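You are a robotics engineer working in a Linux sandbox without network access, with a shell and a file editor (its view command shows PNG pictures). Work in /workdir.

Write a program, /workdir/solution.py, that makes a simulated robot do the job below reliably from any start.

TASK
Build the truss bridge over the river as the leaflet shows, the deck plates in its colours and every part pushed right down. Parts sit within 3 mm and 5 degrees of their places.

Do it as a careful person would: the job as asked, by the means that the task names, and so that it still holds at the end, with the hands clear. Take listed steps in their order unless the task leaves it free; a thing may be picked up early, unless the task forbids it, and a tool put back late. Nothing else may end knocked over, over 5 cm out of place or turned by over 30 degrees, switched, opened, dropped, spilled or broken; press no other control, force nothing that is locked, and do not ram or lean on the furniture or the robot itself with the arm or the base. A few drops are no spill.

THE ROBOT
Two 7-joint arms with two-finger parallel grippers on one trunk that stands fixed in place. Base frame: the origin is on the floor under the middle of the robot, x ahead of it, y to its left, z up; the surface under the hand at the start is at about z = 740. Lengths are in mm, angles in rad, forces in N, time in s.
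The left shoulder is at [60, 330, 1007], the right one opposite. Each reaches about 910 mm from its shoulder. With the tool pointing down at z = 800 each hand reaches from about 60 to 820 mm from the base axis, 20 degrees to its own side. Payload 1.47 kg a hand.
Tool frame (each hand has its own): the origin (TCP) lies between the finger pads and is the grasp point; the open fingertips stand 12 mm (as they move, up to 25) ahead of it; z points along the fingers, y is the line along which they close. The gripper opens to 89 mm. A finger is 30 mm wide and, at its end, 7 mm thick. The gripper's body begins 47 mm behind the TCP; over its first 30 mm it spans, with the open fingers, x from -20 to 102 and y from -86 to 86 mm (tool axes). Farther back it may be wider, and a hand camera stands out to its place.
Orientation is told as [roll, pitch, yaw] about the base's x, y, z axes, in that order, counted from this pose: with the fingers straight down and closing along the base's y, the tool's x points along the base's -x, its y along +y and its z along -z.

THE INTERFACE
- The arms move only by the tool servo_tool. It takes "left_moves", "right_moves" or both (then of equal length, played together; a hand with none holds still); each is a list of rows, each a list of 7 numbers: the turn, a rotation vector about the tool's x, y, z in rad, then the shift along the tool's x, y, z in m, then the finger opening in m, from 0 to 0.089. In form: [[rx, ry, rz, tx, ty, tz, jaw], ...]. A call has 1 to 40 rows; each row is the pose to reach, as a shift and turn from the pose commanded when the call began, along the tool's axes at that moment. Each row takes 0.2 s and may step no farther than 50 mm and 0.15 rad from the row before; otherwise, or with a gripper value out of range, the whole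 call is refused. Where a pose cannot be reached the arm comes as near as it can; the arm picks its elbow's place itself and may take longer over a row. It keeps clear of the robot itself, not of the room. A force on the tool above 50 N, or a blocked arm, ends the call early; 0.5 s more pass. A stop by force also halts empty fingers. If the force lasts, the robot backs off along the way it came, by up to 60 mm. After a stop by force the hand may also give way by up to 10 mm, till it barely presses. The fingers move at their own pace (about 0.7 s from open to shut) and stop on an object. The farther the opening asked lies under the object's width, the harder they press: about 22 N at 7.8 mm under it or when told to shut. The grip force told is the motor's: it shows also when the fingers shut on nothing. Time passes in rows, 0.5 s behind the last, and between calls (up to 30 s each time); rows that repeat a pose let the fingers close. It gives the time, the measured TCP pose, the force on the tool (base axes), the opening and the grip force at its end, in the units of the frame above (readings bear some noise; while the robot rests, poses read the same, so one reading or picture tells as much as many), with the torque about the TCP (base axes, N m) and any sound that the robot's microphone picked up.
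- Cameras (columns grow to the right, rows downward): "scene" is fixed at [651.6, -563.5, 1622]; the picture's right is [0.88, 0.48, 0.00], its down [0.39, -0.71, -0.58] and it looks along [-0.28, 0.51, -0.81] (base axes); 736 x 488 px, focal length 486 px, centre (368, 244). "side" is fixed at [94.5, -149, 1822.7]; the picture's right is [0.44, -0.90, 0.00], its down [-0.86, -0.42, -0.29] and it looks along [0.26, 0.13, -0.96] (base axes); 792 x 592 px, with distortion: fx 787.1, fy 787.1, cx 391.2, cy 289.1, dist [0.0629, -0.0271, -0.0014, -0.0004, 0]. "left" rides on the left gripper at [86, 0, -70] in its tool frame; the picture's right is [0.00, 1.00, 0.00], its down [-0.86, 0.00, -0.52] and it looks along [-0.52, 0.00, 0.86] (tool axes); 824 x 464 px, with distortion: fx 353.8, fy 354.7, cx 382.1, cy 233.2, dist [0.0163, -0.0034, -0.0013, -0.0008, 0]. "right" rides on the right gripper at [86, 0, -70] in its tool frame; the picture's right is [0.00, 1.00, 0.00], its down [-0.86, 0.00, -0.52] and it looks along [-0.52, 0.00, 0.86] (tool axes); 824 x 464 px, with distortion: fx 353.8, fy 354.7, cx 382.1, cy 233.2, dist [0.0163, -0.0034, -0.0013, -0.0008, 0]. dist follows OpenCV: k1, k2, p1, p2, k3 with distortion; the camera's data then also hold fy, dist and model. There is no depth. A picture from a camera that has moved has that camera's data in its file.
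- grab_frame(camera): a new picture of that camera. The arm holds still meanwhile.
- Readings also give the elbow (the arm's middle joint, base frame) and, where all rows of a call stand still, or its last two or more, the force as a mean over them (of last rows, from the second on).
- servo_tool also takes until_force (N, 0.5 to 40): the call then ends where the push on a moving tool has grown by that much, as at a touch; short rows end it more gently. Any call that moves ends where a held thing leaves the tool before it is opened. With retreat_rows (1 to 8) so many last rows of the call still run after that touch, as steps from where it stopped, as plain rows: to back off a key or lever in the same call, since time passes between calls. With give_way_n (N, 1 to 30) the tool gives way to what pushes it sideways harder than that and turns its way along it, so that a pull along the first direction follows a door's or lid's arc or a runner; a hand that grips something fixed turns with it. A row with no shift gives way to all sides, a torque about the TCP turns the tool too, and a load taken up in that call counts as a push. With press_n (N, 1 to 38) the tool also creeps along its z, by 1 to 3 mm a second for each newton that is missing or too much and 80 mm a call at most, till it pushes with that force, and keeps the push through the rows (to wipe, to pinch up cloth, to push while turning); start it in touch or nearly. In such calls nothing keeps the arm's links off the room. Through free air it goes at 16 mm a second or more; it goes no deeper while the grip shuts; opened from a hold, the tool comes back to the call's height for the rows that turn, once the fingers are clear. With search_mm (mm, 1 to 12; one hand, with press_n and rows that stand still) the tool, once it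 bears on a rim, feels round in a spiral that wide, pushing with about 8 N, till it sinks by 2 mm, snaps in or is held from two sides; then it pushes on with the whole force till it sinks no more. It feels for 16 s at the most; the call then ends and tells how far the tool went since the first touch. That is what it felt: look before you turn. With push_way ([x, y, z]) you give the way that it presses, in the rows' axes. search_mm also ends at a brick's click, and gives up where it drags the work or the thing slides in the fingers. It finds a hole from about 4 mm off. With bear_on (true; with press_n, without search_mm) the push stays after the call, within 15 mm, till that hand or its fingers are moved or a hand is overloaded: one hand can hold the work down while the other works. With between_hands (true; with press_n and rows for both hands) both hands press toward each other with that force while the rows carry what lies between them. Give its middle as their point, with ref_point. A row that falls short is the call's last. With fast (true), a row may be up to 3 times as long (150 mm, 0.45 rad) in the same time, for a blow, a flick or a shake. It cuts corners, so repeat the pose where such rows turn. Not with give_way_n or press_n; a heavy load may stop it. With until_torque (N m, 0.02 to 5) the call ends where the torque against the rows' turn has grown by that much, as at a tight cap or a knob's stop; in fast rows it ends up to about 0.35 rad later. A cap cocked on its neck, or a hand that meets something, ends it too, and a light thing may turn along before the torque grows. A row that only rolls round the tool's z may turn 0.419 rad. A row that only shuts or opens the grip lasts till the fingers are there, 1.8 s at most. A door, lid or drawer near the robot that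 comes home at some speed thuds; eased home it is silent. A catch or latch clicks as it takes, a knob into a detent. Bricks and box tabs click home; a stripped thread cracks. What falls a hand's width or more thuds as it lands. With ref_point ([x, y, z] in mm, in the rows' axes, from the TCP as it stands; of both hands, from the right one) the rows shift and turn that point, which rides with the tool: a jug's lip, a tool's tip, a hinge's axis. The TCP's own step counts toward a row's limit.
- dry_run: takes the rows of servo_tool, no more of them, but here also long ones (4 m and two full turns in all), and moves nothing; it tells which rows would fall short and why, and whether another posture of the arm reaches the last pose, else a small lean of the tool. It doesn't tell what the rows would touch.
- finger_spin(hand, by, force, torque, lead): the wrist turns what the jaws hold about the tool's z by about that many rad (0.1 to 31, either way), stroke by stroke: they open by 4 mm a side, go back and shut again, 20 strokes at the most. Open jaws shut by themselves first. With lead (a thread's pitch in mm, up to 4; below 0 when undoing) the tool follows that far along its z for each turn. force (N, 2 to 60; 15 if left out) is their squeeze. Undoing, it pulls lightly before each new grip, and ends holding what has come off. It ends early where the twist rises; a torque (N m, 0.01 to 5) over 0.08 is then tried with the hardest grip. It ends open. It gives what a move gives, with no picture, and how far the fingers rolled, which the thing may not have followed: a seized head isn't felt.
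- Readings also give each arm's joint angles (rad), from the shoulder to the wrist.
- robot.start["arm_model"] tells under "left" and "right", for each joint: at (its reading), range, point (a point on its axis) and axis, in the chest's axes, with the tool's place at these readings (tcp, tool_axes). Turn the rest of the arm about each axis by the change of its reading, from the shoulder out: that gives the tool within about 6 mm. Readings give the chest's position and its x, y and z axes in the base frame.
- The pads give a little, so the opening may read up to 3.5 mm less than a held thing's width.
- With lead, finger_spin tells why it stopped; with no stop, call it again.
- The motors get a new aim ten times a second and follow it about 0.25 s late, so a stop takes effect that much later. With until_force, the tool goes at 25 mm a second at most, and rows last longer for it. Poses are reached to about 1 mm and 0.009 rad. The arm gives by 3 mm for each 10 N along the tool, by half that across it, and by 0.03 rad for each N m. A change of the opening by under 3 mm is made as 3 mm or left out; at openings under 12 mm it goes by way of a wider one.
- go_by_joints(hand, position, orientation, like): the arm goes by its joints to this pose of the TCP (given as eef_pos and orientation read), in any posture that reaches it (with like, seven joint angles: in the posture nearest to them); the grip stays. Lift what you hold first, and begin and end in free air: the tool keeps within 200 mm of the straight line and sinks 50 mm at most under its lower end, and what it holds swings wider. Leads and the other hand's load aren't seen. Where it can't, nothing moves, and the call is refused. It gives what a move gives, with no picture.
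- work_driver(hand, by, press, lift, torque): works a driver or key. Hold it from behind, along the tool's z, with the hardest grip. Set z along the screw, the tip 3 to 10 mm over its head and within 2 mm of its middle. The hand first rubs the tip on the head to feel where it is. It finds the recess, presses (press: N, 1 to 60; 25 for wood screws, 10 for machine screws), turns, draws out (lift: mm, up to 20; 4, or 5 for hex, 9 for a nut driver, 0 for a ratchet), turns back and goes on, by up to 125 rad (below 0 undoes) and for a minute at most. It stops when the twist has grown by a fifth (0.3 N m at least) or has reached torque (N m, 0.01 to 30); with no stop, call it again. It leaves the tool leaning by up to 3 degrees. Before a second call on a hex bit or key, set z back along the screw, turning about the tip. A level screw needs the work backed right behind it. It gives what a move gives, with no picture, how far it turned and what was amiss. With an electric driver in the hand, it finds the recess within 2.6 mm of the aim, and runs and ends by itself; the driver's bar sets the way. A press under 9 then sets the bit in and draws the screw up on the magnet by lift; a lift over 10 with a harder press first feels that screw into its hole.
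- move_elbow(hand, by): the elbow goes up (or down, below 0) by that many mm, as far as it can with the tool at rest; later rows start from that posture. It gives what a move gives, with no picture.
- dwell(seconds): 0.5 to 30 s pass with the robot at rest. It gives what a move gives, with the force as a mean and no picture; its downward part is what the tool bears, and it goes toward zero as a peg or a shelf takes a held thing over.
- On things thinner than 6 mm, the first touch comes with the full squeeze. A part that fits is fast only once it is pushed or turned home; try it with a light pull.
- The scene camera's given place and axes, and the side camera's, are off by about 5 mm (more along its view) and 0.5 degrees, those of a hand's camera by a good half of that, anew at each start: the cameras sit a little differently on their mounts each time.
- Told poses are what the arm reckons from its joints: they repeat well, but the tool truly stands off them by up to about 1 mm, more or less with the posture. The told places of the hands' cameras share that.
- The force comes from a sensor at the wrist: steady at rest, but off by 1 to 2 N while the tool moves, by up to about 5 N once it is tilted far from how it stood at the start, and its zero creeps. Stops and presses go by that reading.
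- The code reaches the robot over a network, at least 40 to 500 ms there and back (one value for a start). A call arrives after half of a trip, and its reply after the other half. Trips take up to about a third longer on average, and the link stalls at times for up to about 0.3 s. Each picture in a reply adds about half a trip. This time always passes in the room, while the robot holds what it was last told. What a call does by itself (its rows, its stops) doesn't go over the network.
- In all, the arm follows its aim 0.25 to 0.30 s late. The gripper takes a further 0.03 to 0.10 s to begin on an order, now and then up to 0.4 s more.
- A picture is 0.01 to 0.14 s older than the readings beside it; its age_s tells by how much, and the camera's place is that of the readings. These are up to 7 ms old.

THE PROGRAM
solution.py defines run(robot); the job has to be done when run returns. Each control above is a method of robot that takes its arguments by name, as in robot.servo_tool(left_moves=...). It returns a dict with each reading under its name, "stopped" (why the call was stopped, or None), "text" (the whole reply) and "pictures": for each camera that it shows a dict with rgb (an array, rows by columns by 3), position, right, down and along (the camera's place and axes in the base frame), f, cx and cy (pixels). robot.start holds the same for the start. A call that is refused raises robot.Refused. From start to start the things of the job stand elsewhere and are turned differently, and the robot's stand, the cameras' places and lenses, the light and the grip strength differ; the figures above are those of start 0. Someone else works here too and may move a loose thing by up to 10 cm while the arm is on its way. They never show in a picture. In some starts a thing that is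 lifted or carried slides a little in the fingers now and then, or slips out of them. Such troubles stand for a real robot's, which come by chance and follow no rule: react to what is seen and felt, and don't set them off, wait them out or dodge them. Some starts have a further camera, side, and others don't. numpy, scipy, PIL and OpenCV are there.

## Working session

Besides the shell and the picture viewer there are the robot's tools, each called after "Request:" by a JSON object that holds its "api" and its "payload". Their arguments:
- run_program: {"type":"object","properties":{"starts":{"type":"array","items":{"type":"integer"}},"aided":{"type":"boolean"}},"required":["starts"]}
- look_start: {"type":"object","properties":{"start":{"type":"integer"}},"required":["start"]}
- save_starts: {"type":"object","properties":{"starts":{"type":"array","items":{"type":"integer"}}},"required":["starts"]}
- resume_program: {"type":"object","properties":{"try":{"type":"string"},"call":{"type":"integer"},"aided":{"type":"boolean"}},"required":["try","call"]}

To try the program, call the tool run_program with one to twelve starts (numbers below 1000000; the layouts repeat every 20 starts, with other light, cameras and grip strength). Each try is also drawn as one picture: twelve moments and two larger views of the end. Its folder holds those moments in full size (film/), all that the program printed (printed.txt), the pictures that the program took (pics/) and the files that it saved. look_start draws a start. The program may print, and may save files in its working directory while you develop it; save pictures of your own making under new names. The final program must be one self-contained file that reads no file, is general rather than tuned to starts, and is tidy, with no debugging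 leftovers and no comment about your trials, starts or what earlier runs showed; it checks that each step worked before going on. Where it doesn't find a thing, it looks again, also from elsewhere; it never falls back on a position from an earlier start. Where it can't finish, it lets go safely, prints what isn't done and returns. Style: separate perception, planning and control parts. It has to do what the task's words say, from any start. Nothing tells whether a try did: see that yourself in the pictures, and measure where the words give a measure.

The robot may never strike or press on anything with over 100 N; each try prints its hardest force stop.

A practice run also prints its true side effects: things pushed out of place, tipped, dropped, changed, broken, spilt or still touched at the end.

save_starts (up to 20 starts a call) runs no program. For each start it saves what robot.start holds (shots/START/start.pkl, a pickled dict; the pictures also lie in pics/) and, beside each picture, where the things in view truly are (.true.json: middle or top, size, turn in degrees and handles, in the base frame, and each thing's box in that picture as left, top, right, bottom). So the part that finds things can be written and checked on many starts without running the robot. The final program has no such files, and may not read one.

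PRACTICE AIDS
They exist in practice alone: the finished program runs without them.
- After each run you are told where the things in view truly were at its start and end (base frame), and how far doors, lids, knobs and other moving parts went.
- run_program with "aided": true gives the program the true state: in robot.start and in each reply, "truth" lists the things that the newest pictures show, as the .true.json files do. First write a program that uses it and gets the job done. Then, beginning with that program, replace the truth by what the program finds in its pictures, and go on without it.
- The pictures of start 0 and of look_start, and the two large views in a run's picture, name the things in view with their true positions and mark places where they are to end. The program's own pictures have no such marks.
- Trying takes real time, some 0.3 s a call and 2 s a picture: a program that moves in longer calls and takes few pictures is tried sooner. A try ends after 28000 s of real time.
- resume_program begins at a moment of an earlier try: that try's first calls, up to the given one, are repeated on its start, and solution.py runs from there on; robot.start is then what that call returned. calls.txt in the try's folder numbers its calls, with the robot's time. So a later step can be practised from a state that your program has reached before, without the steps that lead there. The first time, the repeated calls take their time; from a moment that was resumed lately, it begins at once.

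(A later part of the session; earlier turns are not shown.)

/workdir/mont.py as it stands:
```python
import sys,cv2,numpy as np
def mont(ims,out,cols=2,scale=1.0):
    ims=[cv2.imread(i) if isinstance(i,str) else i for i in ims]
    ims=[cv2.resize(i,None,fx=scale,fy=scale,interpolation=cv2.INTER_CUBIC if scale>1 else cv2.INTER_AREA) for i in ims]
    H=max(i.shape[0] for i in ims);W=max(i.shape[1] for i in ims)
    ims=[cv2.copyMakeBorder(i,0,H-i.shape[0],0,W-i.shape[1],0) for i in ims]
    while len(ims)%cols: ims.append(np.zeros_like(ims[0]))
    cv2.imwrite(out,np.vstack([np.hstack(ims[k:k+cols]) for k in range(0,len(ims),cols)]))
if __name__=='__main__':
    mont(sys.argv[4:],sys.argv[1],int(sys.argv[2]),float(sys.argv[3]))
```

```bash
cd /workdir && cat dev/e_plan.py
```

```text
# ----------------------------------------------------------------------------
# Planning: the order of building, grasps and routes
# ----------------------------------------------------------------------------

STANDOFF = 80.0


class Place:
    """Where a part goes. It sits by two points of its own on the places under it."""

    def __init__(self, shape, tint, position, yaw, seats):
        self.shape, self.tint, self.seats = shape, tint, seats
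        self.nominal = pose(position, rot(EZ * yaw))
        self.part = None

    @property
    def name(self):
        kind = f"{self.tint} plate" if self.shape is PLATE else self.shape.name
        return f"the {kind} at ({self.nominal[0, 3]:.0f}, {self.nominal[1, 3]:.0f}) on the base"

    @property
    def supports(self):
        return list(dict.fromkeys(under for under, _ in self.seats))

    def goal(self):
        """The part's pose on the supports as they were last seen."""
        own = np.array([point for _, point in self.seats], float)
        found = np.array([apply(under.part.frame @ inverse(under.nominal) @ self.nominal, point)
                          for under, point in self.seats])
        yaws = [np.arctan2(*(points[1] - points[0])[1::-1]) for points in (own, found)]
        axes = rot(EZ * (yaws[1] - yaws[0]))
        return pose(found.mean(0) - axes @ own.mean(0), axes)

    def turned_like(self, frame):
        """A part fits both ways round: gives the half turn, or none, that relates a pose to the goal."""
        return pose(axes=rot(EZ * np.pi * (frame[:3, 0] @ self.goal()[:3, 0] < 0)))

    def seats_well(self, frame):
        """Whether a part at that pose is in its place and right down."""
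        errors = np.array([apply(frame @ self.turned_like(frame), point) - apply(self.goal(), point)
                           for _, point in self.seats])
        return np.abs(errors).max() < 3.5 and errors[:, 2].max() < 2.5 and frame[2, 2] > np.cos(0.08)


def building_steps(base, tints):
    """The leaflet's steps in their order; each is a list of places."""
    ground, crosswise = Place(BASE, None, (0, 0, 0), 0, []), np.pi / 2
    ground.part = base
    piers = [Place(PIER, "wood", (x, 0, 27), crosswise, [(ground, (a, 0, -20)) for a in (-25, 25)])
             for x in PIER_PLACES]
    girder = Place(GIRDER, "wood", (0, 0, 52), 0,
                   [(pier, (x, 0, -5)) for pier, x in zip(piers, PIER_PLACES)])
    plates = [Place(PLATE, tint, (x, 0, 62), 0, [(girder, (0, y, -5)) for y in (-14, 14)])
              for x, tint in zip(PLATE_PLACES, tints)]
    trusses = [Place(TRUSS, "wood", (0, y, 84.5), 0,
                     [(pier, (x, 0, -37.5)) for pier, x in zip(piers, PIER_PLACES)])
               for y in TRUSS_PLACES]
    ties = [Place(TIE, "wood", (x, 0, 124), crosswise,
                  [(truss, (y, 0, -2)) for truss, y in zip(trusses, TRUSS_PLACES)])
            for x in TIE_PLACES]
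    return [piers, [girder], plates[2:4], plates[1::3], plates[::5], trusses[:1], trusses[1:],
            ties[::2], ties[1:2]]


class Grasp:
    """A way to hold a part. `hold` is the tool's pose in the part's frame."""

    def __init__(self, hold, width, cost):
        self.hold, self.width, self.cost = hold, width, cost


def pad_contact(shape, tip):
    """Where pads whose tips are at that pose would meet a part: its width between them,
    its middle, the area touched and the centre of that area. None if they do not grip."""
    points = apply(tip, grid(np.arange(-17, 17.1, 2), [0], np.arange(1, -36, -2)))
    inside = (np.abs(apply(inverse(tip), points)[:, 0]) < 15.5) & (apply(inverse(tip), points)[:, 2] < 0)
    solids, across = shape.solids, tip[:3, 1]
    local = (points - solids.frames[:, None, :3, 3]) @ solids.frames[:, :3, :3]
    own_across = np.abs(across @ solids.frames[:, :3, :3])
    met = ((np.abs(local) < solids.halves[:, None]) | (own_across[:, None] > 0.9)).all(2)
    faces, areas = [], []
    for side in (-1, 1):
        extent = side * solids.frames[:, :3, 3] @ across + (own_across * solids.halves).sum(1)
        heights = np.where(met, extent[:, None], -np.inf).max(0)
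        faces.append(heights.max())
        areas.append(inside & (heights > heights.max() - 0.3))
    both = areas[0] & areas[1]
    if both.sum() * 4 < 80:
        return None
    return sum(faces), (faces[1] - faces[0]) / 2, both.sum() * 4, points[both].mean(0)


@functools.cache
def grasps(shape, up):
    """The grasps of a part that has that face up, the surest first."""
    up, found = np.array(up), []
    thickness = shape.size @ np.abs(up)
    for across in np.vstack([np.eye(3), -np.eye(3)]):
        if abs(across @ up) > 0.5 or shape.size @ np.abs(across) > 76:
            continue
        side = np.cross(across, up)
        length = min(shape.size @ np.abs(side), 130)
        for pitch, offset, share in itertools.product(
                np.radians(np.arange(-60, 61, 15)),
                (0, -0.15, 0.15, -0.25, 0.25, -0.35, 0.35, -0.42, 0.42), (1, 0.8, 0.62, 0.45, 0.3)):
            corner = 15 * abs(np.sin(pitch))
            depth = share * min(thickness - 1.5, 19 + corner)
            approach = -np.cos(pitch) * up - np.sin(pitch) * side
            tip = pose(offset * length * side + (thickness / 2 - depth + corner) * up,
                       np.array([np.cross(across, approach), across, approach]).T)
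            contact = pad_contact(shape, tip)
            if contact:
                width, middle, area, centre = contact
                hold = nudged(tip, [0, middle, -finger_reach(width - 2), 0, 0, 0])
                lever = abs(centre @ side) * (0.04 if shape is not TIE else 0.02)
                found.append(Grasp(hold, width, 2 * abs(pitch) + lever + 300 / area + 2 * (1 - share)))
    return sorted(found, key=lambda grasp: grasp.cost)


class Move:
    """One carry of a part, to its place in the bridge or to a spot on the board."""

    def __init__(self, hand, part, grasp, jaw, target, release, place):
        self.hand, self.part, self.grasp, self.jaw = hand, part, grasp, jaw
        self.target, self.release, self.place = target, release, place
        self.pick, self.width, self.origin = part.frame @ grasp.hold, grasp.width, part.frame


class Drag:
    """A slide of a flat part under the shut fingertips, to where it can be grasped."""

    def __init__(self, hand, part, pick, shift):
        self.hand, self.part, self.pick, self.shift = hand, part, pick, shift
        self.jaw, self.width, self.origin = 0.0, 0.0, part.frame


def backed(tool, distance):
    return shifted(tool, -distance * tool[:3, 2])


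class Planner:
    OUTSKIRTS = mirrored((505, 900, -185, 600, -18, 4), (560, 900, -185, 600, -18, 100))
    SPOTS = np.vstack([grid(range(200, 351, 25), range(-90, 151, 30), [0]),
                       grid((420, 460), range(-60, 181, 40), [0]), grid((0, 50, 100), [-95], [0])])

    def __init__(self, bench, chains):
        self.bench, self.chains = bench, chains
        self.outskirts = self.OUTSKIRTS.moved(bench.site)
        self.failed = []

    def hands_for(self, position):
        """The hands that may work at a position, the nearer first."""
        left = position[1] - self.bench.site[1, 3] * 0.7
        hands = HANDS if left > 0 else HANDS[::-1]
        return hands if abs(left) < 130 else hands[:1]

    def reach_cost(self, hand, tool):
        chain = self.chains[hand]
        joints = chain.posture(tool)
        if joints is None or chain.leeway(joints) < 0 or \
                chain.forearm(joints).clearance(self.bench.leaflet) < 15:
            return np.inf
        return 2 * max(0, 0.2 - chain.leeway(joints))

    def tool_cost(self, hand, tool, width, spares, obstacles):
        """What speaks against closing or opening the fingers at a pose, and the opening for it."""
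        if tool[2, 2] > -0.45 or abs(tool[2, 1]) > 0.45 or \
                fingers(width).moved(tool).clearance(obstacles, 1) < 0.3:
            return np.inf, None
        options = []
        for rank, spare in enumerate(spares):
            shape = gripper(width + spare)
            swept = sum((shape.moved(backed(tool, back)) for back in (20, 45, STANDOFF)), shape.moved(tool))
            if swept.clearance(obstacles, 1) > 0.3:
                tight = shape.grown([2.5, 2.5, 0]).moved(tool).clearance(obstacles, 1) < 0
                options.append((0.5 * rank + 1.2 * tight + (swept.clearance(self.outskirts, 1) < 0),
                                width + spare))
                if not tight:
                    break
        if not options:
            return np.inf, None
        cost, jaw = min(options)
        cost += 2 * sum(gap(tool, other)[0] < 10 and gap(tool, other)[1] < 0.2 for other in self.failed)
        lifted = shifted(tool, np.clip(self.bench.table + 130 - tool[2, 3], 40, 90) * EZ)
        return cost + self.reach_cost(hand, tool) + self.reach_cost(hand, lifted), jaw

    def direct(self, part, place, limit):
        """The best single carry of a part into its place, if one costs less than the limit."""
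        obstacles, goal = self.bench.obstacles(part), place.goal()
        goals = [goal, nudged(goal, [0, 0, 0, 0, 0, np.pi])]
        if part.shape is PLATE and part.frame[2, 2] < 0:
            part.frame = part.frame @ HALF_TURN
        lowest, best = limit, None
        for rank, hand in enumerate(self.hands_for(part.frame[:3, 3])):
            for grasp in grasps(part.shape, tuple(upper_face(part.frame))):
                if grasp.cost >= lowest:
                    break
                cost = grasp.cost + 0.5 * rank + 2 * np.arccos(np.clip(-grasp.hold[2, 2], -1, 1)) ** 2
                if cost >= lowest:
                    continue
                ends = [(*self.tool_cost(hand, goal @ grasp.hold, grasp.width, (12, 7), obstacles), goal)
                        for goal in goals]
                end_cost, release, goal = min(ends, key=lambda end: end[0])
                if cost + end_cost >= lowest:
                    continue
                start_cost, jaw = self.tool_cost(hand, part.frame @ grasp.hold, grasp.width,
                                                 (18, 9), obstacles)
                if cost + end_cost + start_cost < lowest:
                    lowest = cost + end_cost + start_cost
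                    best = Move(hand, part, grasp, jaw, goal, release, place)
        return best

    def free_poses(self, hand, part, up):
        """Poses on the board with that face up and room around them, the roomiest first."""
        side, standing, found = -self.chains[hand].side, self.bench.standing(part), []
        for spot, yaw in itertools.product(self.SPOTS * [side, 1, 1], np.arange(4) * np.pi / 4):
            frame = self.bench.site @ pose(spot + 40 * EZ, rot(EZ * yaw) @ align(up, EZ))
            frame = self.bench.laid_flat(part.shape, frame)
            room = part.shape.solids[0].moved(frame).clearance(standing + self.bench.grounds[2], 45)
            if room > 14 and np.abs(self.bench.slope(part.shape, frame)).max() < 0.01:
                found.append((room - 0.03 * np.hypot(abs(spot[0]) - 230, spot[1]), frame))
        found.sort(key=lambda item: -item[0])
        return [frame @ pose(axes=rot(up * turn)) for _, frame in found for turn in (0, np.pi)]

    def set_down(self, hand, grasp, poses, obstacles):
        """The carries with one grasp that end in one of some poses."""
        for target in poses:
            cost, release = self.tool_cost(hand, target @ grasp.hold, grasp.width, (20,), obstacles)
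            if cost < 1.5:
                yield target, release

    def leads_on(self, part, frame, suits):
        before, part.frame = part.frame, frame
        suited = suits(part)
        part.frame = before
        return suited

    def dragged(self, part, suits):
        """A drag after which `suits` holds, or None."""
        top = part.solids[0].corners()[0, :, 2].max()
        if top - part.solids.corners()[..., 2].min() > 20:
            return None
        obstacles, middle = self.bench.obstacles(part), part.frame[:3, 3]
        hand, touches = self.hands_for(middle)[0], []
        for lean, swing, turn in itertools.product((0.3, 0.55, -0.3), (0, -0.6, 0.6), (0, np.pi)):
            heading = self.chains[hand].bearing(middle) + swing
            tool = pose(middle, rot(EZ * heading) @ rot(-EY * lean) @ tool_axes(turn))
            corners = fingers(0).moved(tool).corners().reshape(-1, 3)
            tip = corners[corners[:, 2] < corners[:, 2].min() + 0.5].mean(0)
            touches.append(shifted(tool, [*middle[:2], top] - tip))
        touches = sorted(((self.tool_cost(hand, tool, 0, (4,), obstacles)[0], tool) for tool in touches),
                         key=lambda touch: touch[0])
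        for shift in np.vstack([45 * spokes(8), 90 * spokes(8)]) @ self.bench.site[:3, :3].T:
            rooms = [part.solids.moved(pose(share * shift + 2 * EZ)).clearance(obstacles, 1)
                     for share in np.linspace(0, 1, 7)]
            if min(rooms) < min(rooms[0], 1) - 0.5:
                continue
            usable = [tool for cost, tool in touches[:4] if np.isfinite(
                cost + self.tool_cost(hand, shifted(tool, shift), 0, (4,), obstacles)[0])]
            if usable and self.leads_on(part, shifted(part.frame, shift), suits):
                return Drag(hand, part, usable[0], shift)
        return None

    def carrying_grasps(self, hand, part, ups, obstacles):
        """The best few grasps with which a part can be set down with one of some faces up."""
        up, options, usable = upper_face(part.frame), [], []
        for grasp, new_up in itertools.product(grasps(part.shape, tuple(up)), ups):
            lean = np.arccos(np.clip(-grasp.hold[:3, 2] @ new_up, -1, 1))
            if lean < 1.1 and abs(grasp.hold[:3, 1] @ new_up) < 0.5:
                options.append((grasp.cost + 4 * lean ** 2 * (new_up @ up < 0.5), grasp, new_up))
        for cost, grasp, new_up in sorted(options, key=lambda option: option[0]):
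            if len(usable) >= 6 and cost > usable[5][0]:
                break
            lowest = (gripper(grasp.width).moved(grasp.hold).corners() @ new_up).min()
            room = lowest - (part.shape.solids.corners() @ new_up).min()
            if room > 1:
                extra, jaw = self.tool_cost(hand, part.frame @ grasp.hold, grasp.width, (18, 9), obstacles)
                if np.isfinite(extra):
                    usable.append((cost + extra + (room < 2.5), grasp, new_up, jaw))
                    usable.sort(key=lambda option: option[0])
        return [option[1:] for option in usable[:6]]

    def staged(self, part, ups, suits):
        """A carry to a free spot, with one of some faces up, after which `suits` holds."""
        obstacles = self.bench.obstacles(part)
        for hand in self.hands_for(part.frame[:3, 3]):
            free = {tuple(up): self.free_poses(hand, part, up)[:120] for up in ups}
            for grasp, up, jaw in self.carrying_grasps(hand, part, ups, obstacles):
                ends = self.set_down(hand, grasp, free[tuple(up)], obstacles)
                for target, release in itertools.islice(ends, 4):
                    if self.leads_on(part, target, suits):
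                        return Move(hand, part, grasp, jaw, target, release, None)
        return None

    def towards(self, part, place):
        """The carry into its place, or one that tips a lying part on towards upright."""
        move, up = self.direct(part, place, 4.5), upper_face(part.frame)
        if move is None and part.shape in (PIER, TIE) and up[2] < 0.5:
            move = self.staged(part, [EZ] if up[0] else [EX, -EX], lambda part: self.towards(part, place))
        return move

    def by_carrying(self, part, place):
        return (self.towards(part, place)
                or self.staged(part, [upper_face(part.frame)], lambda part: self.towards(part, place))
                or self.direct(part, place, 9))

    def plan(self, part, place):
        """The next thing to do to bring a part into its place, or None."""
        return self.by_carrying(part, place) or \
            self.dragged(part, lambda part: self.by_carrying(part, place))

    def revise(self, move):
        """Adapts a move to the part's newly measured pose; tells whether it is still good."""
        distance, angle = gap(move.origin, move.part.frame)
        move.pick, move.origin = move.part.frame @ inverse(move.origin) @ move.pick, move.part.frame
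        cost, _ = self.tool_cost(move.hand, move.pick, move.width, (move.jaw - move.width,),
                                 self.bench.obstacles(move.part))
        return distance < 10 and angle < 0.2 and np.isfinite(cost)

    def lookouts(self, hand, target, distance, count, turn=0.0):
        """Tool poses from which the hand's camera sees a point from different sides."""
        chain, obstacles, found = self.chains[hand], self.bench.obstacles(), []
        for pitch, yaw in itertools.product((0.45, 0.2, -0.1), np.array([3, 1, 5, 7, 4, 2, 6]) * np.pi / 4):
            yaw = chain.bearing(target) + chain.side * (yaw + turn)
            axes = tool_axes(yaw, pitch)
            eye = target - distance * axes @ CAMERA_SIGHT
            tool = pose(eye - axes @ CAMERA_SEAT, axes)
            if all(abs(wrap(yaw - other)) > 1.2 for other, _ in found) and \
                    gripper(89).moved(tool).clearance(obstacles) > 25 and \
                    not self.bench.leaflet.hide(target[None], eye)[0] and \
                    np.isfinite(self.reach_cost(hand, tool)):
                found.append((yaw, tool))
        return [tool for _, tool in found[:count]]

    def route(self, hand, start, joints, goal, load, obstacles):
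        """Poses to pass on the way to a goal: up, across and down. `load` rides on the tool."""
        chain, options = self.chains[hand], []

        def room(first, stops):
            poses = [first] + chain.path(first, joints, stops, 20, 0.15)
            return min(load.moved(tool).clearance(obstacles, 15) for tool in poses), poses

        def raised(tool, height):
            return shifted(tool, EZ * max(0, height - load.moved(tool).corners()[..., 2].min()))

        for height, bulge in itertools.product(self.bench.table + np.arange(85, 300, 25), (0, 70, 140)):
            ends = raised(start, height), raised(goal, height)
            across, poses = room(ends[0], ends[1:])
            stops = [*ends, goal]
            if bulge:
                stops.insert(1, shifted(poses[len(poses) // 2], -bulge * self.bench.site[:3, 1]))
                across, poses = room(ends[0], stops[1:3])
            if across < 3 or not all(chain.reaches(tool) for tool in poses[4::4] + poses[-1:]):
                continue
            if all(room(low, [high])[0] > min(3, room(low, [low])[0] - 1)
                   for low, high in zip((start, goal), ends)):
                if across >= 15:
                    return stops
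                options.append((across, stops))
        return max(options, key=lambda option: option[0])[1] if options else None
```

```bash
cd /workdir && cat dev/g_build.py dev/z_dev.py dev/tr.py
```

```text
# ----------------------------------------------------------------------------
# Control: the job
# ----------------------------------------------------------------------------

class Builder:
    HOVER = 30.0
    ENTRY = 15.0
    MOST_MOVES = 70
    MOST_SETBACKS = 12

    def __init__(self, robot):
        readings = dict(robot.start)
        self.arms = {hand: Arm(robot, hand, readings) for hand in HANDS}
        self.arm = self.arms["left"]
        self.bench = self.planner = None
        self.steps, self.kit = [], []
        self.held = self.move = None
        self.doubt = None

    # Getting about

    def rest(self, arm, site):
        return pose((340, site[1, 3] / 2 + 420 * arm.side, 1000), tool_axes(arm.side * np.pi / 2))

    def travel(self, goal):
        """Takes the working hand, and what it holds, clear of everything to a pose."""
        arm, load, carried = self.arm, gripper(max(self.arm.jaw, self.arm.opening)), ()
        if self.held:
            part, hold = self.held
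            load, carried = load + part.shape.solids.moved(inverse(hold)), (part,)
        arm.raise_elbow()
        stops = self.planner.route(arm.hand, arm.aim, arm.joints, goal, load,
                                   self.bench.obstacles(*carried))
        if stops is None or not arm.move(*stops):
            self.planner.failed.append(goal)
            raise Setback(f"The {arm.hand} hand did not get where it was to go.")

    def park(self):
        rest = self.rest(self.arm, self.bench.site)
        if gap(self.arm.aim, rest)[0] > 10:
            self.travel(rest)

    def work_with(self, hand):
        """Makes a hand the working one; the other waits out of its way."""
        if hand != self.arm.hand:
            self.park()
            self.arm = self.arms[hand]
        return self.arm

    # Looking over the workplace

    def find_site(self):
        for x, y, yaw in ((400, 250, 0.2), (330, 170, 0.6), (480, 200, 0.3), (400, 380, 0.1)):
            for arm in self.arms.values():
                arm.jaw = 89.0
                arm.swing(pose((x, y * arm.side, 1060), tool_axes(yaw * arm.side, 0.45)))
            views = {hand: [arm.look()] for hand, arm in self.arms.items()}
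            site = find_base(views["left"] + views["right"])
            if site is not None:
                return site, views
        raise Setback("The river base was not found.")

    def calibrate_camera(self, arm, site, views):
        """Learns from the base how a camera sits and tints; gives the base's pose as it sees it."""
        above, around = site[:3, 3] + 142 * EZ, []
        yaws = arm.chain.bearing(above) + arm.side * np.array([1, 3, 5, 7]) * np.pi / 4
        arm.swing(pose(above + 80 * EZ, tool_axes(yaws[0])))
        for yaw in yaws:
            arm.move(pose(above, tool_axes(yaw)))
            around.append(arm.look())
        arm.move(shifted(arm.aim, 110 * EZ))
        arm.seat, site = calibrate(around, arm.seat, site)
        for view in around + views:
            view.frame = view.tool @ arm.seat
        arm.cast = board_cast(around + views, site)
        for view in views:
            view.cast, view.masks = arm.cast, {}
        return site

    def survey_poses(self, arm, site):
        return [pose(site[:3, 3] + (x, y * arm.side, z), tool_axes(yaw * arm.side, pitch))
                for x, y, z, yaw, pitch in ((112, 288, 264, 0.4, 0.3), (70, 410, 285, np.pi / 2, 0.45))]

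    def read_leaflet(self, views):
        """Finds the leaflet and gives the tints that it shows for the deck plates."""
        for y in (None, -100, -200, 0):
            if y is not None:
                arm = self.work_with("right")
                arm.swing(pose(self.bench.site[:3, 3] + (30, y, 280), tool_axes(-0.2, 0.2)))
                views = [arm.look()]
            plan = find_plan(views, self.bench.site)
            tints = None if plan is None else read_plan(views, plan)
            if tints:
                self.bench.leaflet = Bench.LEAFLET.moved(plan @ inverse(PLAN_ON_LEAFLET))
                return tints
        raise Setback("The leaflet could not be read.")

    def prepare(self):
        site, views = self.find_site()
        self.arms["right"].swing(self.rest(self.arms["right"], site))
        sites = []
        for hand, arm in self.arms.items():
            sites.append(self.calibrate_camera(arm, site, views[hand]))
            for tool in self.survey_poses(arm, site):
                arm.swing(tool)
                views[hand].append(arm.look())
            arm.swing(self.rest(arm, site))
        site = pose(np.mean(sites, 0)[:3, 3], Rotation.from_matrix(np.array(sites)[:, :3, :3]).mean().as_matrix())
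        self.bench = Bench(site)
        self.planner = Planner(self.bench, {hand: arm.chain for hand, arm in self.arms.items()})
        self.bench.parts += [Part(TRUSS, "wood", site @ slot) for slot in Bench.RACK]
        views = views["left"] + views["right"]
        self.steps = building_steps(Part(BASE, None, site), self.read_leaflet(views))
        order = (PLATE, TRUSS, GIRDER, PIER, TIE)
        self.kit = sorted(((place.shape, place.tint) for step in self.steps for place in step),
                          key=lambda kind: order.index(kind[0]))
        self.bench.update(views, self.kit)

    def missing(self):
        return len(self.kit) - len(self.bench.parts)

    def look_around(self, point, distance, turn=0.0):
        """Pictures of a spot from several sides."""
        views = []
        for hand in self.planner.hands_for(point):
            for tool in self.planner.lookouts(hand, point, distance, 3 - len(views), turn):
                self.work_with(hand).jaw = 89.0
                self.travel(tool)
                views.append(self.arm.look())
        return views

    def search(self, point):
        """Looks for the missing parts, first around a point and then over the whole workplace."""
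        spots = [] if point is None else [np.r_[point[:2], self.bench.table + 20]]
        spots += list(apply(self.bench.site, [(0, 40, 0), (-300, 0, 0), (300, 0, 0),
                                              (-380, 220, 0), (380, 220, 0)]))
        for spot in spots:
            views = self.look_around(spot, 280)
            self.bench.update(views, self.kit)
            if self.missing():
                self.bench.update(views, self.kit, thorough=True)
            if not self.missing():
                return

    # Handling one part

    def approach(self, move, place):
        """Brings a hand before a part, and revises the plan on a close look."""
        part = move.part
        for _ in range(3):
            self.work_with(move.hand).jaw = move.jaw
            self.travel(backed(move.pick, STANDOFF))
            self.doubt = part.frame[:3, 3]
            views = [self.arm.look()]
            if not self.bench.confirm(views, part, 16):
                self.bench.parts.remove(part)
                raise Setback(f"The {part.shape.name} is no longer where it was.")
            self.bench.refresh(views, part)
            if self.planner.revise(move):
                self.arm.move(backed(move.pick, 50))
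                return move
            move = self.planner.plan(part, place)
            if move is None:
                break
        raise Setback(f"No sure way to take the {part.shape.name} was found.")

    def regard(self):
        """Measures how the held part sits in the fingers; gives the picture."""
        part, hold = self.held
        views, tool = [self.arm.look()], self.arm.pose
        part.frame = tool @ inverse(hold)
        self.bench.follow_in_hand(views, part, tool)
        self.held = part, inverse(part.frame) @ tool
        return views

    def pick_up(self, move):
        arm, part = self.arm, move.part
        arm.move(move.pick, stride=5, until_force=8)
        self.planner.failed.append(move.pick)
        if gap(arm.pose, move.pick)[0] > 2.5:
            raise Setback(f"The fingers met something on their way to the {part.shape.name}.")
        arm.grip(0)
        if not -5 < arm.opening - move.grasp.width < 2 or \
                not self.bench.follow_in_hand([arm.look()], part, arm.pose):
            arm.grip(move.jaw)
            raise Setback(f"The fingers did not close on the {part.shape.name}.")
        self.planner.failed.pop()
        self.held, self.move = (part, inverse(part.frame) @ arm.pose), move
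        if not arm.move(shifted(arm.aim, self.HOVER * EZ), stride=8):
            raise Setback(f"The {part.shape.name} did not come up freely.")

    def lower(self, target):
        """Lowers the held part until it bears; gives how far over the target it then is."""
        tool = target @ self.held[1]
        self.arm.move(shifted(tool, self.ENTRY * EZ), stride=5, until_force=6)
        self.arm.move(shifted(tool, -5 * EZ), stride=2, until_force=6)
        return self.arm.pose[2, 3] - tool[2, 3]

    def let_go(self, opening):
        part, hold = self.held
        part.frame, self.held = self.arm.pose @ inverse(hold), None
        self.doubt = part.frame[:3, 3]
        self.arm.grip(opening)
        self.arm.move(backed(self.arm.aim, STANDOFF), stride=15)
        return [self.arm.look()]

    def set_down(self, target, release):
        part, hold = self.held
        self.travel(shifted(target @ hold, self.HOVER * EZ))
        self.regard()
        self.lower(target)
        if not self.bench.confirm(self.let_go(release), part, 12):
            self.bench.parts.remove(part)
            raise Setback(f"The {part.shape.name} did not stay as it was set down.")

    def push_home(self, place):
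        """One attempt at setting the held part in; tells whether it went right down."""
        arm, part = self.arm, self.held[0]
        views = self.regard()
        for under in place.supports:
            self.bench.follow_seated(views, under.part, under.nominal[2, 3])
        target = place.goal() @ place.turned_like(part.frame)
        if self.lower(target) > 2.5:
            arm.press(9, [arm.aim] * 3, search_mm=3)
        arm.press(10, [arm.aim] * 3)
        self.regard()
        return place.seats_well(part.frame)

    def build_in(self, move):
        part, place = move.part, move.place
        hover = shifted(move.target @ self.held[1], self.HOVER * EZ)
        self.travel(hover)
        for _ in range(3):
            if self.push_home(place):
                break
            self.arm.move(hover, stride=5)
        else:
            raise Setback(f"The {part.shape.name} would not go into its place.")
        views = self.let_go(move.release)
        if not self.bench.follow_released(views, part):
            self.bench.parts.remove(part)
            raise Setback(f"The {part.shape.name} did not stay in its place.")
        if not place.seats_well(part.frame):
            raise Setback(f"The {part.shape.name} does not sit right.")
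        part.frame = part.frame @ place.turned_like(part.frame)
        part.seated, place.part = True, part
        self.bench.follow_seated(views, part, place.nominal[2, 3])

    def drag(self, move):
        arm = self.arm
        arm.move(shifted(move.pick, -4 * EZ), stride=4, until_force=4)
        if gap(arm.pose, move.pick)[0] > 5:
            self.planner.failed.append(move.pick)
            raise Setback(f"The fingers did not come down on the {move.part.shape.name}.")
        arm.press(5, [shifted(arm.aim, share * move.shift) for share in np.linspace(0, 1, 20)])
        move.part.frame = shifted(move.part.frame, move.shift)
        arm.move(backed(arm.aim, STANDOFF), stride=15)

    # The whole job

    def next_move(self, places):
        """The next move for one of some open places, with that place; the shortest way first."""
        pairs = [(part, place) for place in places for part in self.bench.loose()
                 if (part.shape, part.tint) == (place.shape, place.tint)]
        for part, place in sorted(pairs, key=lambda pair: gap(pair[0].frame, pair[1].goal())[0]):
            move = self.planner.plan(part, place)
            if move:
                return move, place
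        raise Setback(f"No part can be brought to {places[0].name}.")

    def advance(self, places):
        move = self.approach(*self.next_move(places))
        if isinstance(move, Drag):
            self.drag(move)
            return
        self.pick_up(move)
        if move.place:
            self.build_in(move)
        else:
            self.set_down(move.target, move.release)

    def empty_hand(self):
        """After a setback: puts aside what the working hand still holds and backs it off."""
        arm = self.arm
        if self.held and arm.opening < 2:
            self.bench.parts.remove(self.held[0])
            self.held, self.doubt = None, arm.pose[:3, 3]
        if self.held:
            arm.move(shifted(arm.aim, self.HOVER * EZ), stride=8)
            self.set_down(self.move.origin, self.move.jaw)
        elif gripper(arm.opening).moved(arm.pose).clearance(self.bench.obstacles()) < 25:
            arm.move(backed(arm.aim, 50), stride=15)

    def open_places(self):
        """The places of the first step that is not finished."""
        return next(filter(None, ([place for place in step if place.part is None]
                                  for step in self.steps)), [])

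    def build(self):
        troubled, setbacks = False, 0
        for _ in range(self.MOST_MOVES):
            try:
                if troubled:
                    self.empty_hand()
                    if self.missing():
                        self.search(self.doubt)
                    troubled = False
                if not self.open_places():
                    break
                self.advance(self.open_places())
            except Setback as setback:
                print(setback)
                troubled, setbacks = True, setbacks + 1
                if setbacks == self.MOST_SETBACKS:
                    break
        self.park()


def run(robot):
    builder = Builder(robot)
    try:
        builder.prepare()
        builder.build()
    except Setback as setback:
        print(setback)
    undone = [place.name for step in builder.steps for place in step if place.part is None]
    if undone or not builder.steps:
        print("Not done:", ", ".join(undone) or "the whole bridge")
    else:
        print("The bridge is built.")


# ---- development tracing (not part of the final program) ----
import pickle as _pk, time as _time, traceback as _tb, builtins as _bi
np.set_printoptions(precision=1, suppress=True, linewidth=200)
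_out = None; _B = [None]; _last = {}; _calls = []; _states = []
def _log(*a):
    global _out
    if _out is None: _out = open(_OUT, 'w')
    _bi.print('%6.1f' % _last.get('t', 0), '#%d' % len(_calls), *a, file=_out, flush=True)
def print(*a):
    _log('PRINT', *a); _bi.print('%.0f' % _last.get('t', 0), str(a[0])[:70])
_OUT = 'out.txt'
class _Robot:
    def __init__(s, r): s.r = r; s.start = r.start; s.Refused = r.Refused
    def __getattr__(s, n):
        def call(**k):
            try: rep = getattr(s.r, n)(**k)
            except s.Refused as e:
                _calls.append((n, k, str(e))); _log('REFUSED', n, e); raise
            light = dict(rep); light['pictures'] = {c: {a: b for a, b in p.items() if a != 'rgb'} for c, p in (rep.get('pictures') or {}).items()}
            _calls.append((n, k, light)); _last.update(rep)
            if rep.get('stopped') and 'changed by as much' not in rep['stopped']: _log('   STOP', rep['stopped'][:150])
            for l in rep.get('text', '').split('\n'):
                if n != 'grab_frame' and l and not l.startswith(('left_', 'right_', 'chest', 't:', 'truth', 'stopped', 'stops so', 'left joints', 'right joints')): _log('   TXT', l[:170])
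            return rep
        return call
_NAMES = {'base': 'river base', 'pier': 'bridge pier', 'girder': 'pegged girder', 'plate': 'deck plate', 'truss': 'side truss', 'tie': 'notched tie'}
def _centre(shape, frame):
    c = shape.solids.corners().reshape(-1, 3); return apply(frame, (c.min(0) + c.max(0)) / 2)
def _err(part, frame=None):
    frame = part.frame if frame is None else frame
    T = [t for t in _last.get('truth') or [] if t['name'] == _NAMES[part.shape.name]]
    c = _centre(part.shape, frame); s = '%s %s at %s tilt %.1f' % (part.tint, part.shape.name, c, np.degrees(np.arccos(np.clip(frame[2, 2], -1, 1))))
    if T:
        t = min(T, key=lambda t: np.linalg.norm(t['centre'] - c)); s += ' | err %s truetilt %s' % (c - t['centre'], t['tilt'])
    return s
def _wrap(cls, name, after=None, before=None):
    old = getattr(cls, name)
    def new(self, *a, **k):
        if before: before(self, *a, **k)
        t0 = _time.process_time(); r = old(self, *a, **k); _last['cpu'] = _time.process_time() - t0
        if after: after(self, r, *a, **k)
        return r
    setattr(cls, name, new)
_cr = []
_credit = credit
def credit(*a, **k):
    c = _credit(*a, **k); _cr.append(c); return c
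def _clear(*a, **k): _cr.clear()
def _best(): return '%.2f' % max(_cr, default=0)
def _snap(arm, view):
    b = _B[0]
    _states.append(dict(call=len(_calls), hand=arm.hand, seat=arm.seat, cast=arm.cast, tool=arm.pose, opening=arm.opening, site=b.bench and b.bench.site, leaflet=b.bench and (b.bench.leaflet.frames, b.bench.leaflet.halves),
                        held=b.held and (b.bench.parts.index(b.held[0]), b.held[1]),
                        parts=[(p.shape.name, p.tint, p.frame, p.seated) for p in (b.bench.parts if b.bench else [])]))
_wrap(Arm, 'look', _snap)
_wrap(Arm, 'raise_elbow', lambda s, r: np.abs(_last['j'] - s.joints).max() > 0.02 and _log('   elbow', np.round(_last['j'], 2).tolist(), np.round(s.joints, 2).tolist()), lambda s: _last.update(j=s.joints))
_wrap(Bench, 'confirm', lambda s, r, v, p, reach: _log('  confirm', r, _best(), _err(p)), _clear)
_wrap(Bench, 'follow', lambda s, r, v, p, *a: _log('  follow', r, _best(), _err(p)), _clear)
_wrap(Bench, 'follow_seated', lambda s, r, v, p, h: _log('   seated', _err(p)))
_wrap(Bench, 'candidates', lambda s, r, v, sh, t, th: _log('  candidates', sh.name, t, th, '%.0fs' % _last['cpu'], [('%.2f' % c, p.frame[:3, 3].round().tolist()) for c, p in r[:6]]))
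_wrap(Bench, 'update', lambda s, r, *a, **k: [_log('  known', _err(p)) for p in s.loose()])
_wrap(Builder, 'calibrate_camera', lambda s, r, arm, *a: _log('cal', arm.hand, r[:3, 3], arm.seat[:3, 3], (100 * arm.cast).round()))
_wrap(Builder, 'read_leaflet', lambda s, r, v: _log('leaflet', r, s.bench.leaflet.frames[0, :3, 3]))
_wrap(Builder, 'lower', lambda s, r, t: _log('  lowered %.1f' % r, 'F', _last[s.arm.hand + '_wrist_force'], 'off', (s.arm.pose - t @ s.held[1])[:3, 3], np.degrees(rotvec(s.arm.pose[:3, :3] @ (t @ s.held[1])[:3, :3].T))))
_wrap(Arm, 'press', lambda s, r, f, p, **k: _log('  pressed', k, s.pose[:3, 3] - _last['p0'], 'F', _last[s.hand + '_wrist_force']), lambda s, *a, **k: _last.update(p0=s.pose[:3, 3]))
_wrap(Place, 'seats_well', lambda s, r, f: _log('  seats', r, [(apply(f @ s.turned_like(f), q) - apply(s.goal(), q)).round(1).tolist() for _, q in s.seats]))
def _move(s, m, *a):
    _log(type(m).__name__, m.hand, _err(m.part), 'pick', m.pick[:3, 3], m.pick[:3, 2].round(2).tolist(), 'jaw %.0f' % m.jaw, getattr(m, 'place', None) and m.place.name)
_wrap(Builder, 'approach', None, _move)
_wrap(Builder, 'pick_up', lambda s, r, m: _log('  picked', s.arm.opening, _last[s.arm.hand + '_finger_force'], 'to', m.target[:3, 3]))
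_wrap(Builder, '__init__', lambda s, r, robot: _B.__setitem__(0, s))
_run = run
def run(robot):
    t0 = _time.process_time()
    try: _run(_Robot(robot))
    except Exception:
        _log(_tb.format_exc()); _bi.print(_tb.format_exc()[-600:])
    finally:
        _log('cpu %.0f' % (_time.process_time() - t0))
        if _OUT == 'out.txt':
            start = dict(robot.start); start['pictures'] = {}
            _pk.dump((start, _calls, _states), open('trace.pkl', 'wb'))
# offline access to traces:  from tr import *;  T=Trace('009_start101')
import sys,os,glob,pickle,numpy as np,cv2,time
sys.path.insert(0,'/workdir/dev'); sys.path.insert(0,'/workdir')
from data import code,draw,draw_solids,G,true_pose,NAME
from mont import mont
exec(code('a_geom','b_shape','b_kit','p_view','q_find','r_bench','c_kin','e_plan','d_ctl','g_build'),globals()); G.update(globals())
np.set_printoptions(precision=2,suppress=True,linewidth=190)
SHAPES={s.name:s for s in (BASE,PIER,GIRDER,PLATE,TRUSS,TIE)}
class Trace:
    def __init__(s,run):
        s.dir=f'/workdir/runs/{run}'; s.start,s.calls,st=pickle.load(open(s.dir+'/trace.pkl','rb')); s.states={x['call']:x for x in st}
        s.files=sorted([f for f in glob.glob(s.dir+'/pics/*.png') if not os.path.basename(f).startswith('000')],key=lambda f:int(os.path.basename(f).split('_')[0]))
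        s.file=dict(zip(s.states,s.files))
    def picture(s,n):
        p=dict(next(iter(s.calls[n-1][2]['pictures'].values()))); p['rgb']=cv2.imread(s.file[n])[:,:,::-1]; return p
    def truth(s,n): return s.calls[n-1][2].get('truth') or []
    def final(s,hand): return [x for x in s.states.values() if x['hand']==hand][-1]
    def seat(s,hand):
        f=s.final(hand)
        if 'seat' in f: return f['seat']
        if hand not in s.__dict__:
            N=[n for n in s.states if s.states[n]['hand']==hand][:5]; p=s.picture(N[0])
            seat=inverse(s.states[N[0]]['tool'])@pose(p['position'],Rotation.from_matrix(np.array([p[k] for k in('right','down','along')]).T).as_matrix())
            s.__dict__[hand]=calibrate([s.view(n,seat) for n in N[1:]],seat,list(s.states.values())[-1]['site'])
        return s.__dict__[hand][0]
    def view(s,n,seat=None):
        x=s.states[n]; f=s.final(x['hand']); p=s.picture(n)
        v=View(p,x['tool'],x['opening'],s.seat(x['hand']) if seat is None else seat,f['cast']); v.rgb=p['rgb']; v.opening=x['opening']; v.n=n
        return v
    def bench(s,n):
        x=s.states[n]; y=x if x['site'] is not None else list(s.states.values())[-1]; b=Bench(y['site']); b.leaflet=Solids(*y['leaflet'])
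        for name,tint,f,seated in x['parts']:
            p=Part(SHAPES[name],tint,f); p.seated=seated; b.parts.append(p)
        b.held=x['held'] and (b.parts[x['held'][0]],x['held'][1])
        if b.held: b.held[0].frame=x['tool']@inverse(b.held[1])
        return b
    def chains(s):
        S=s.start; return {h:Chain(S['arm_model'][h],pose(S['chest position'],np.array(S['chest axes']).T)) for h in HANDS}
    def show(s,n,k=1,marks=True):
        v=s.view(n); b=s.bench(n)
        im=draw(v,[(p.shape,p.frame) for p in b.parts]+[(BASE,b.site)] if marks else [],k,blockers=b.standing().grown(-0.3))
        cv2.putText(im,f'#{n}',(5,18),0,0.6,(0,255,255),2); return im
if __name__=='__main__':   # tr.py run marks cols scale n...
    T=Trace(sys.argv[1]); mont([T.show(int(n),float(sys.argv[4]),sys.argv[2]=='1') for n in sys.argv[5:]],'/workdir/v/a.png',int(sys.argv[3]))
```

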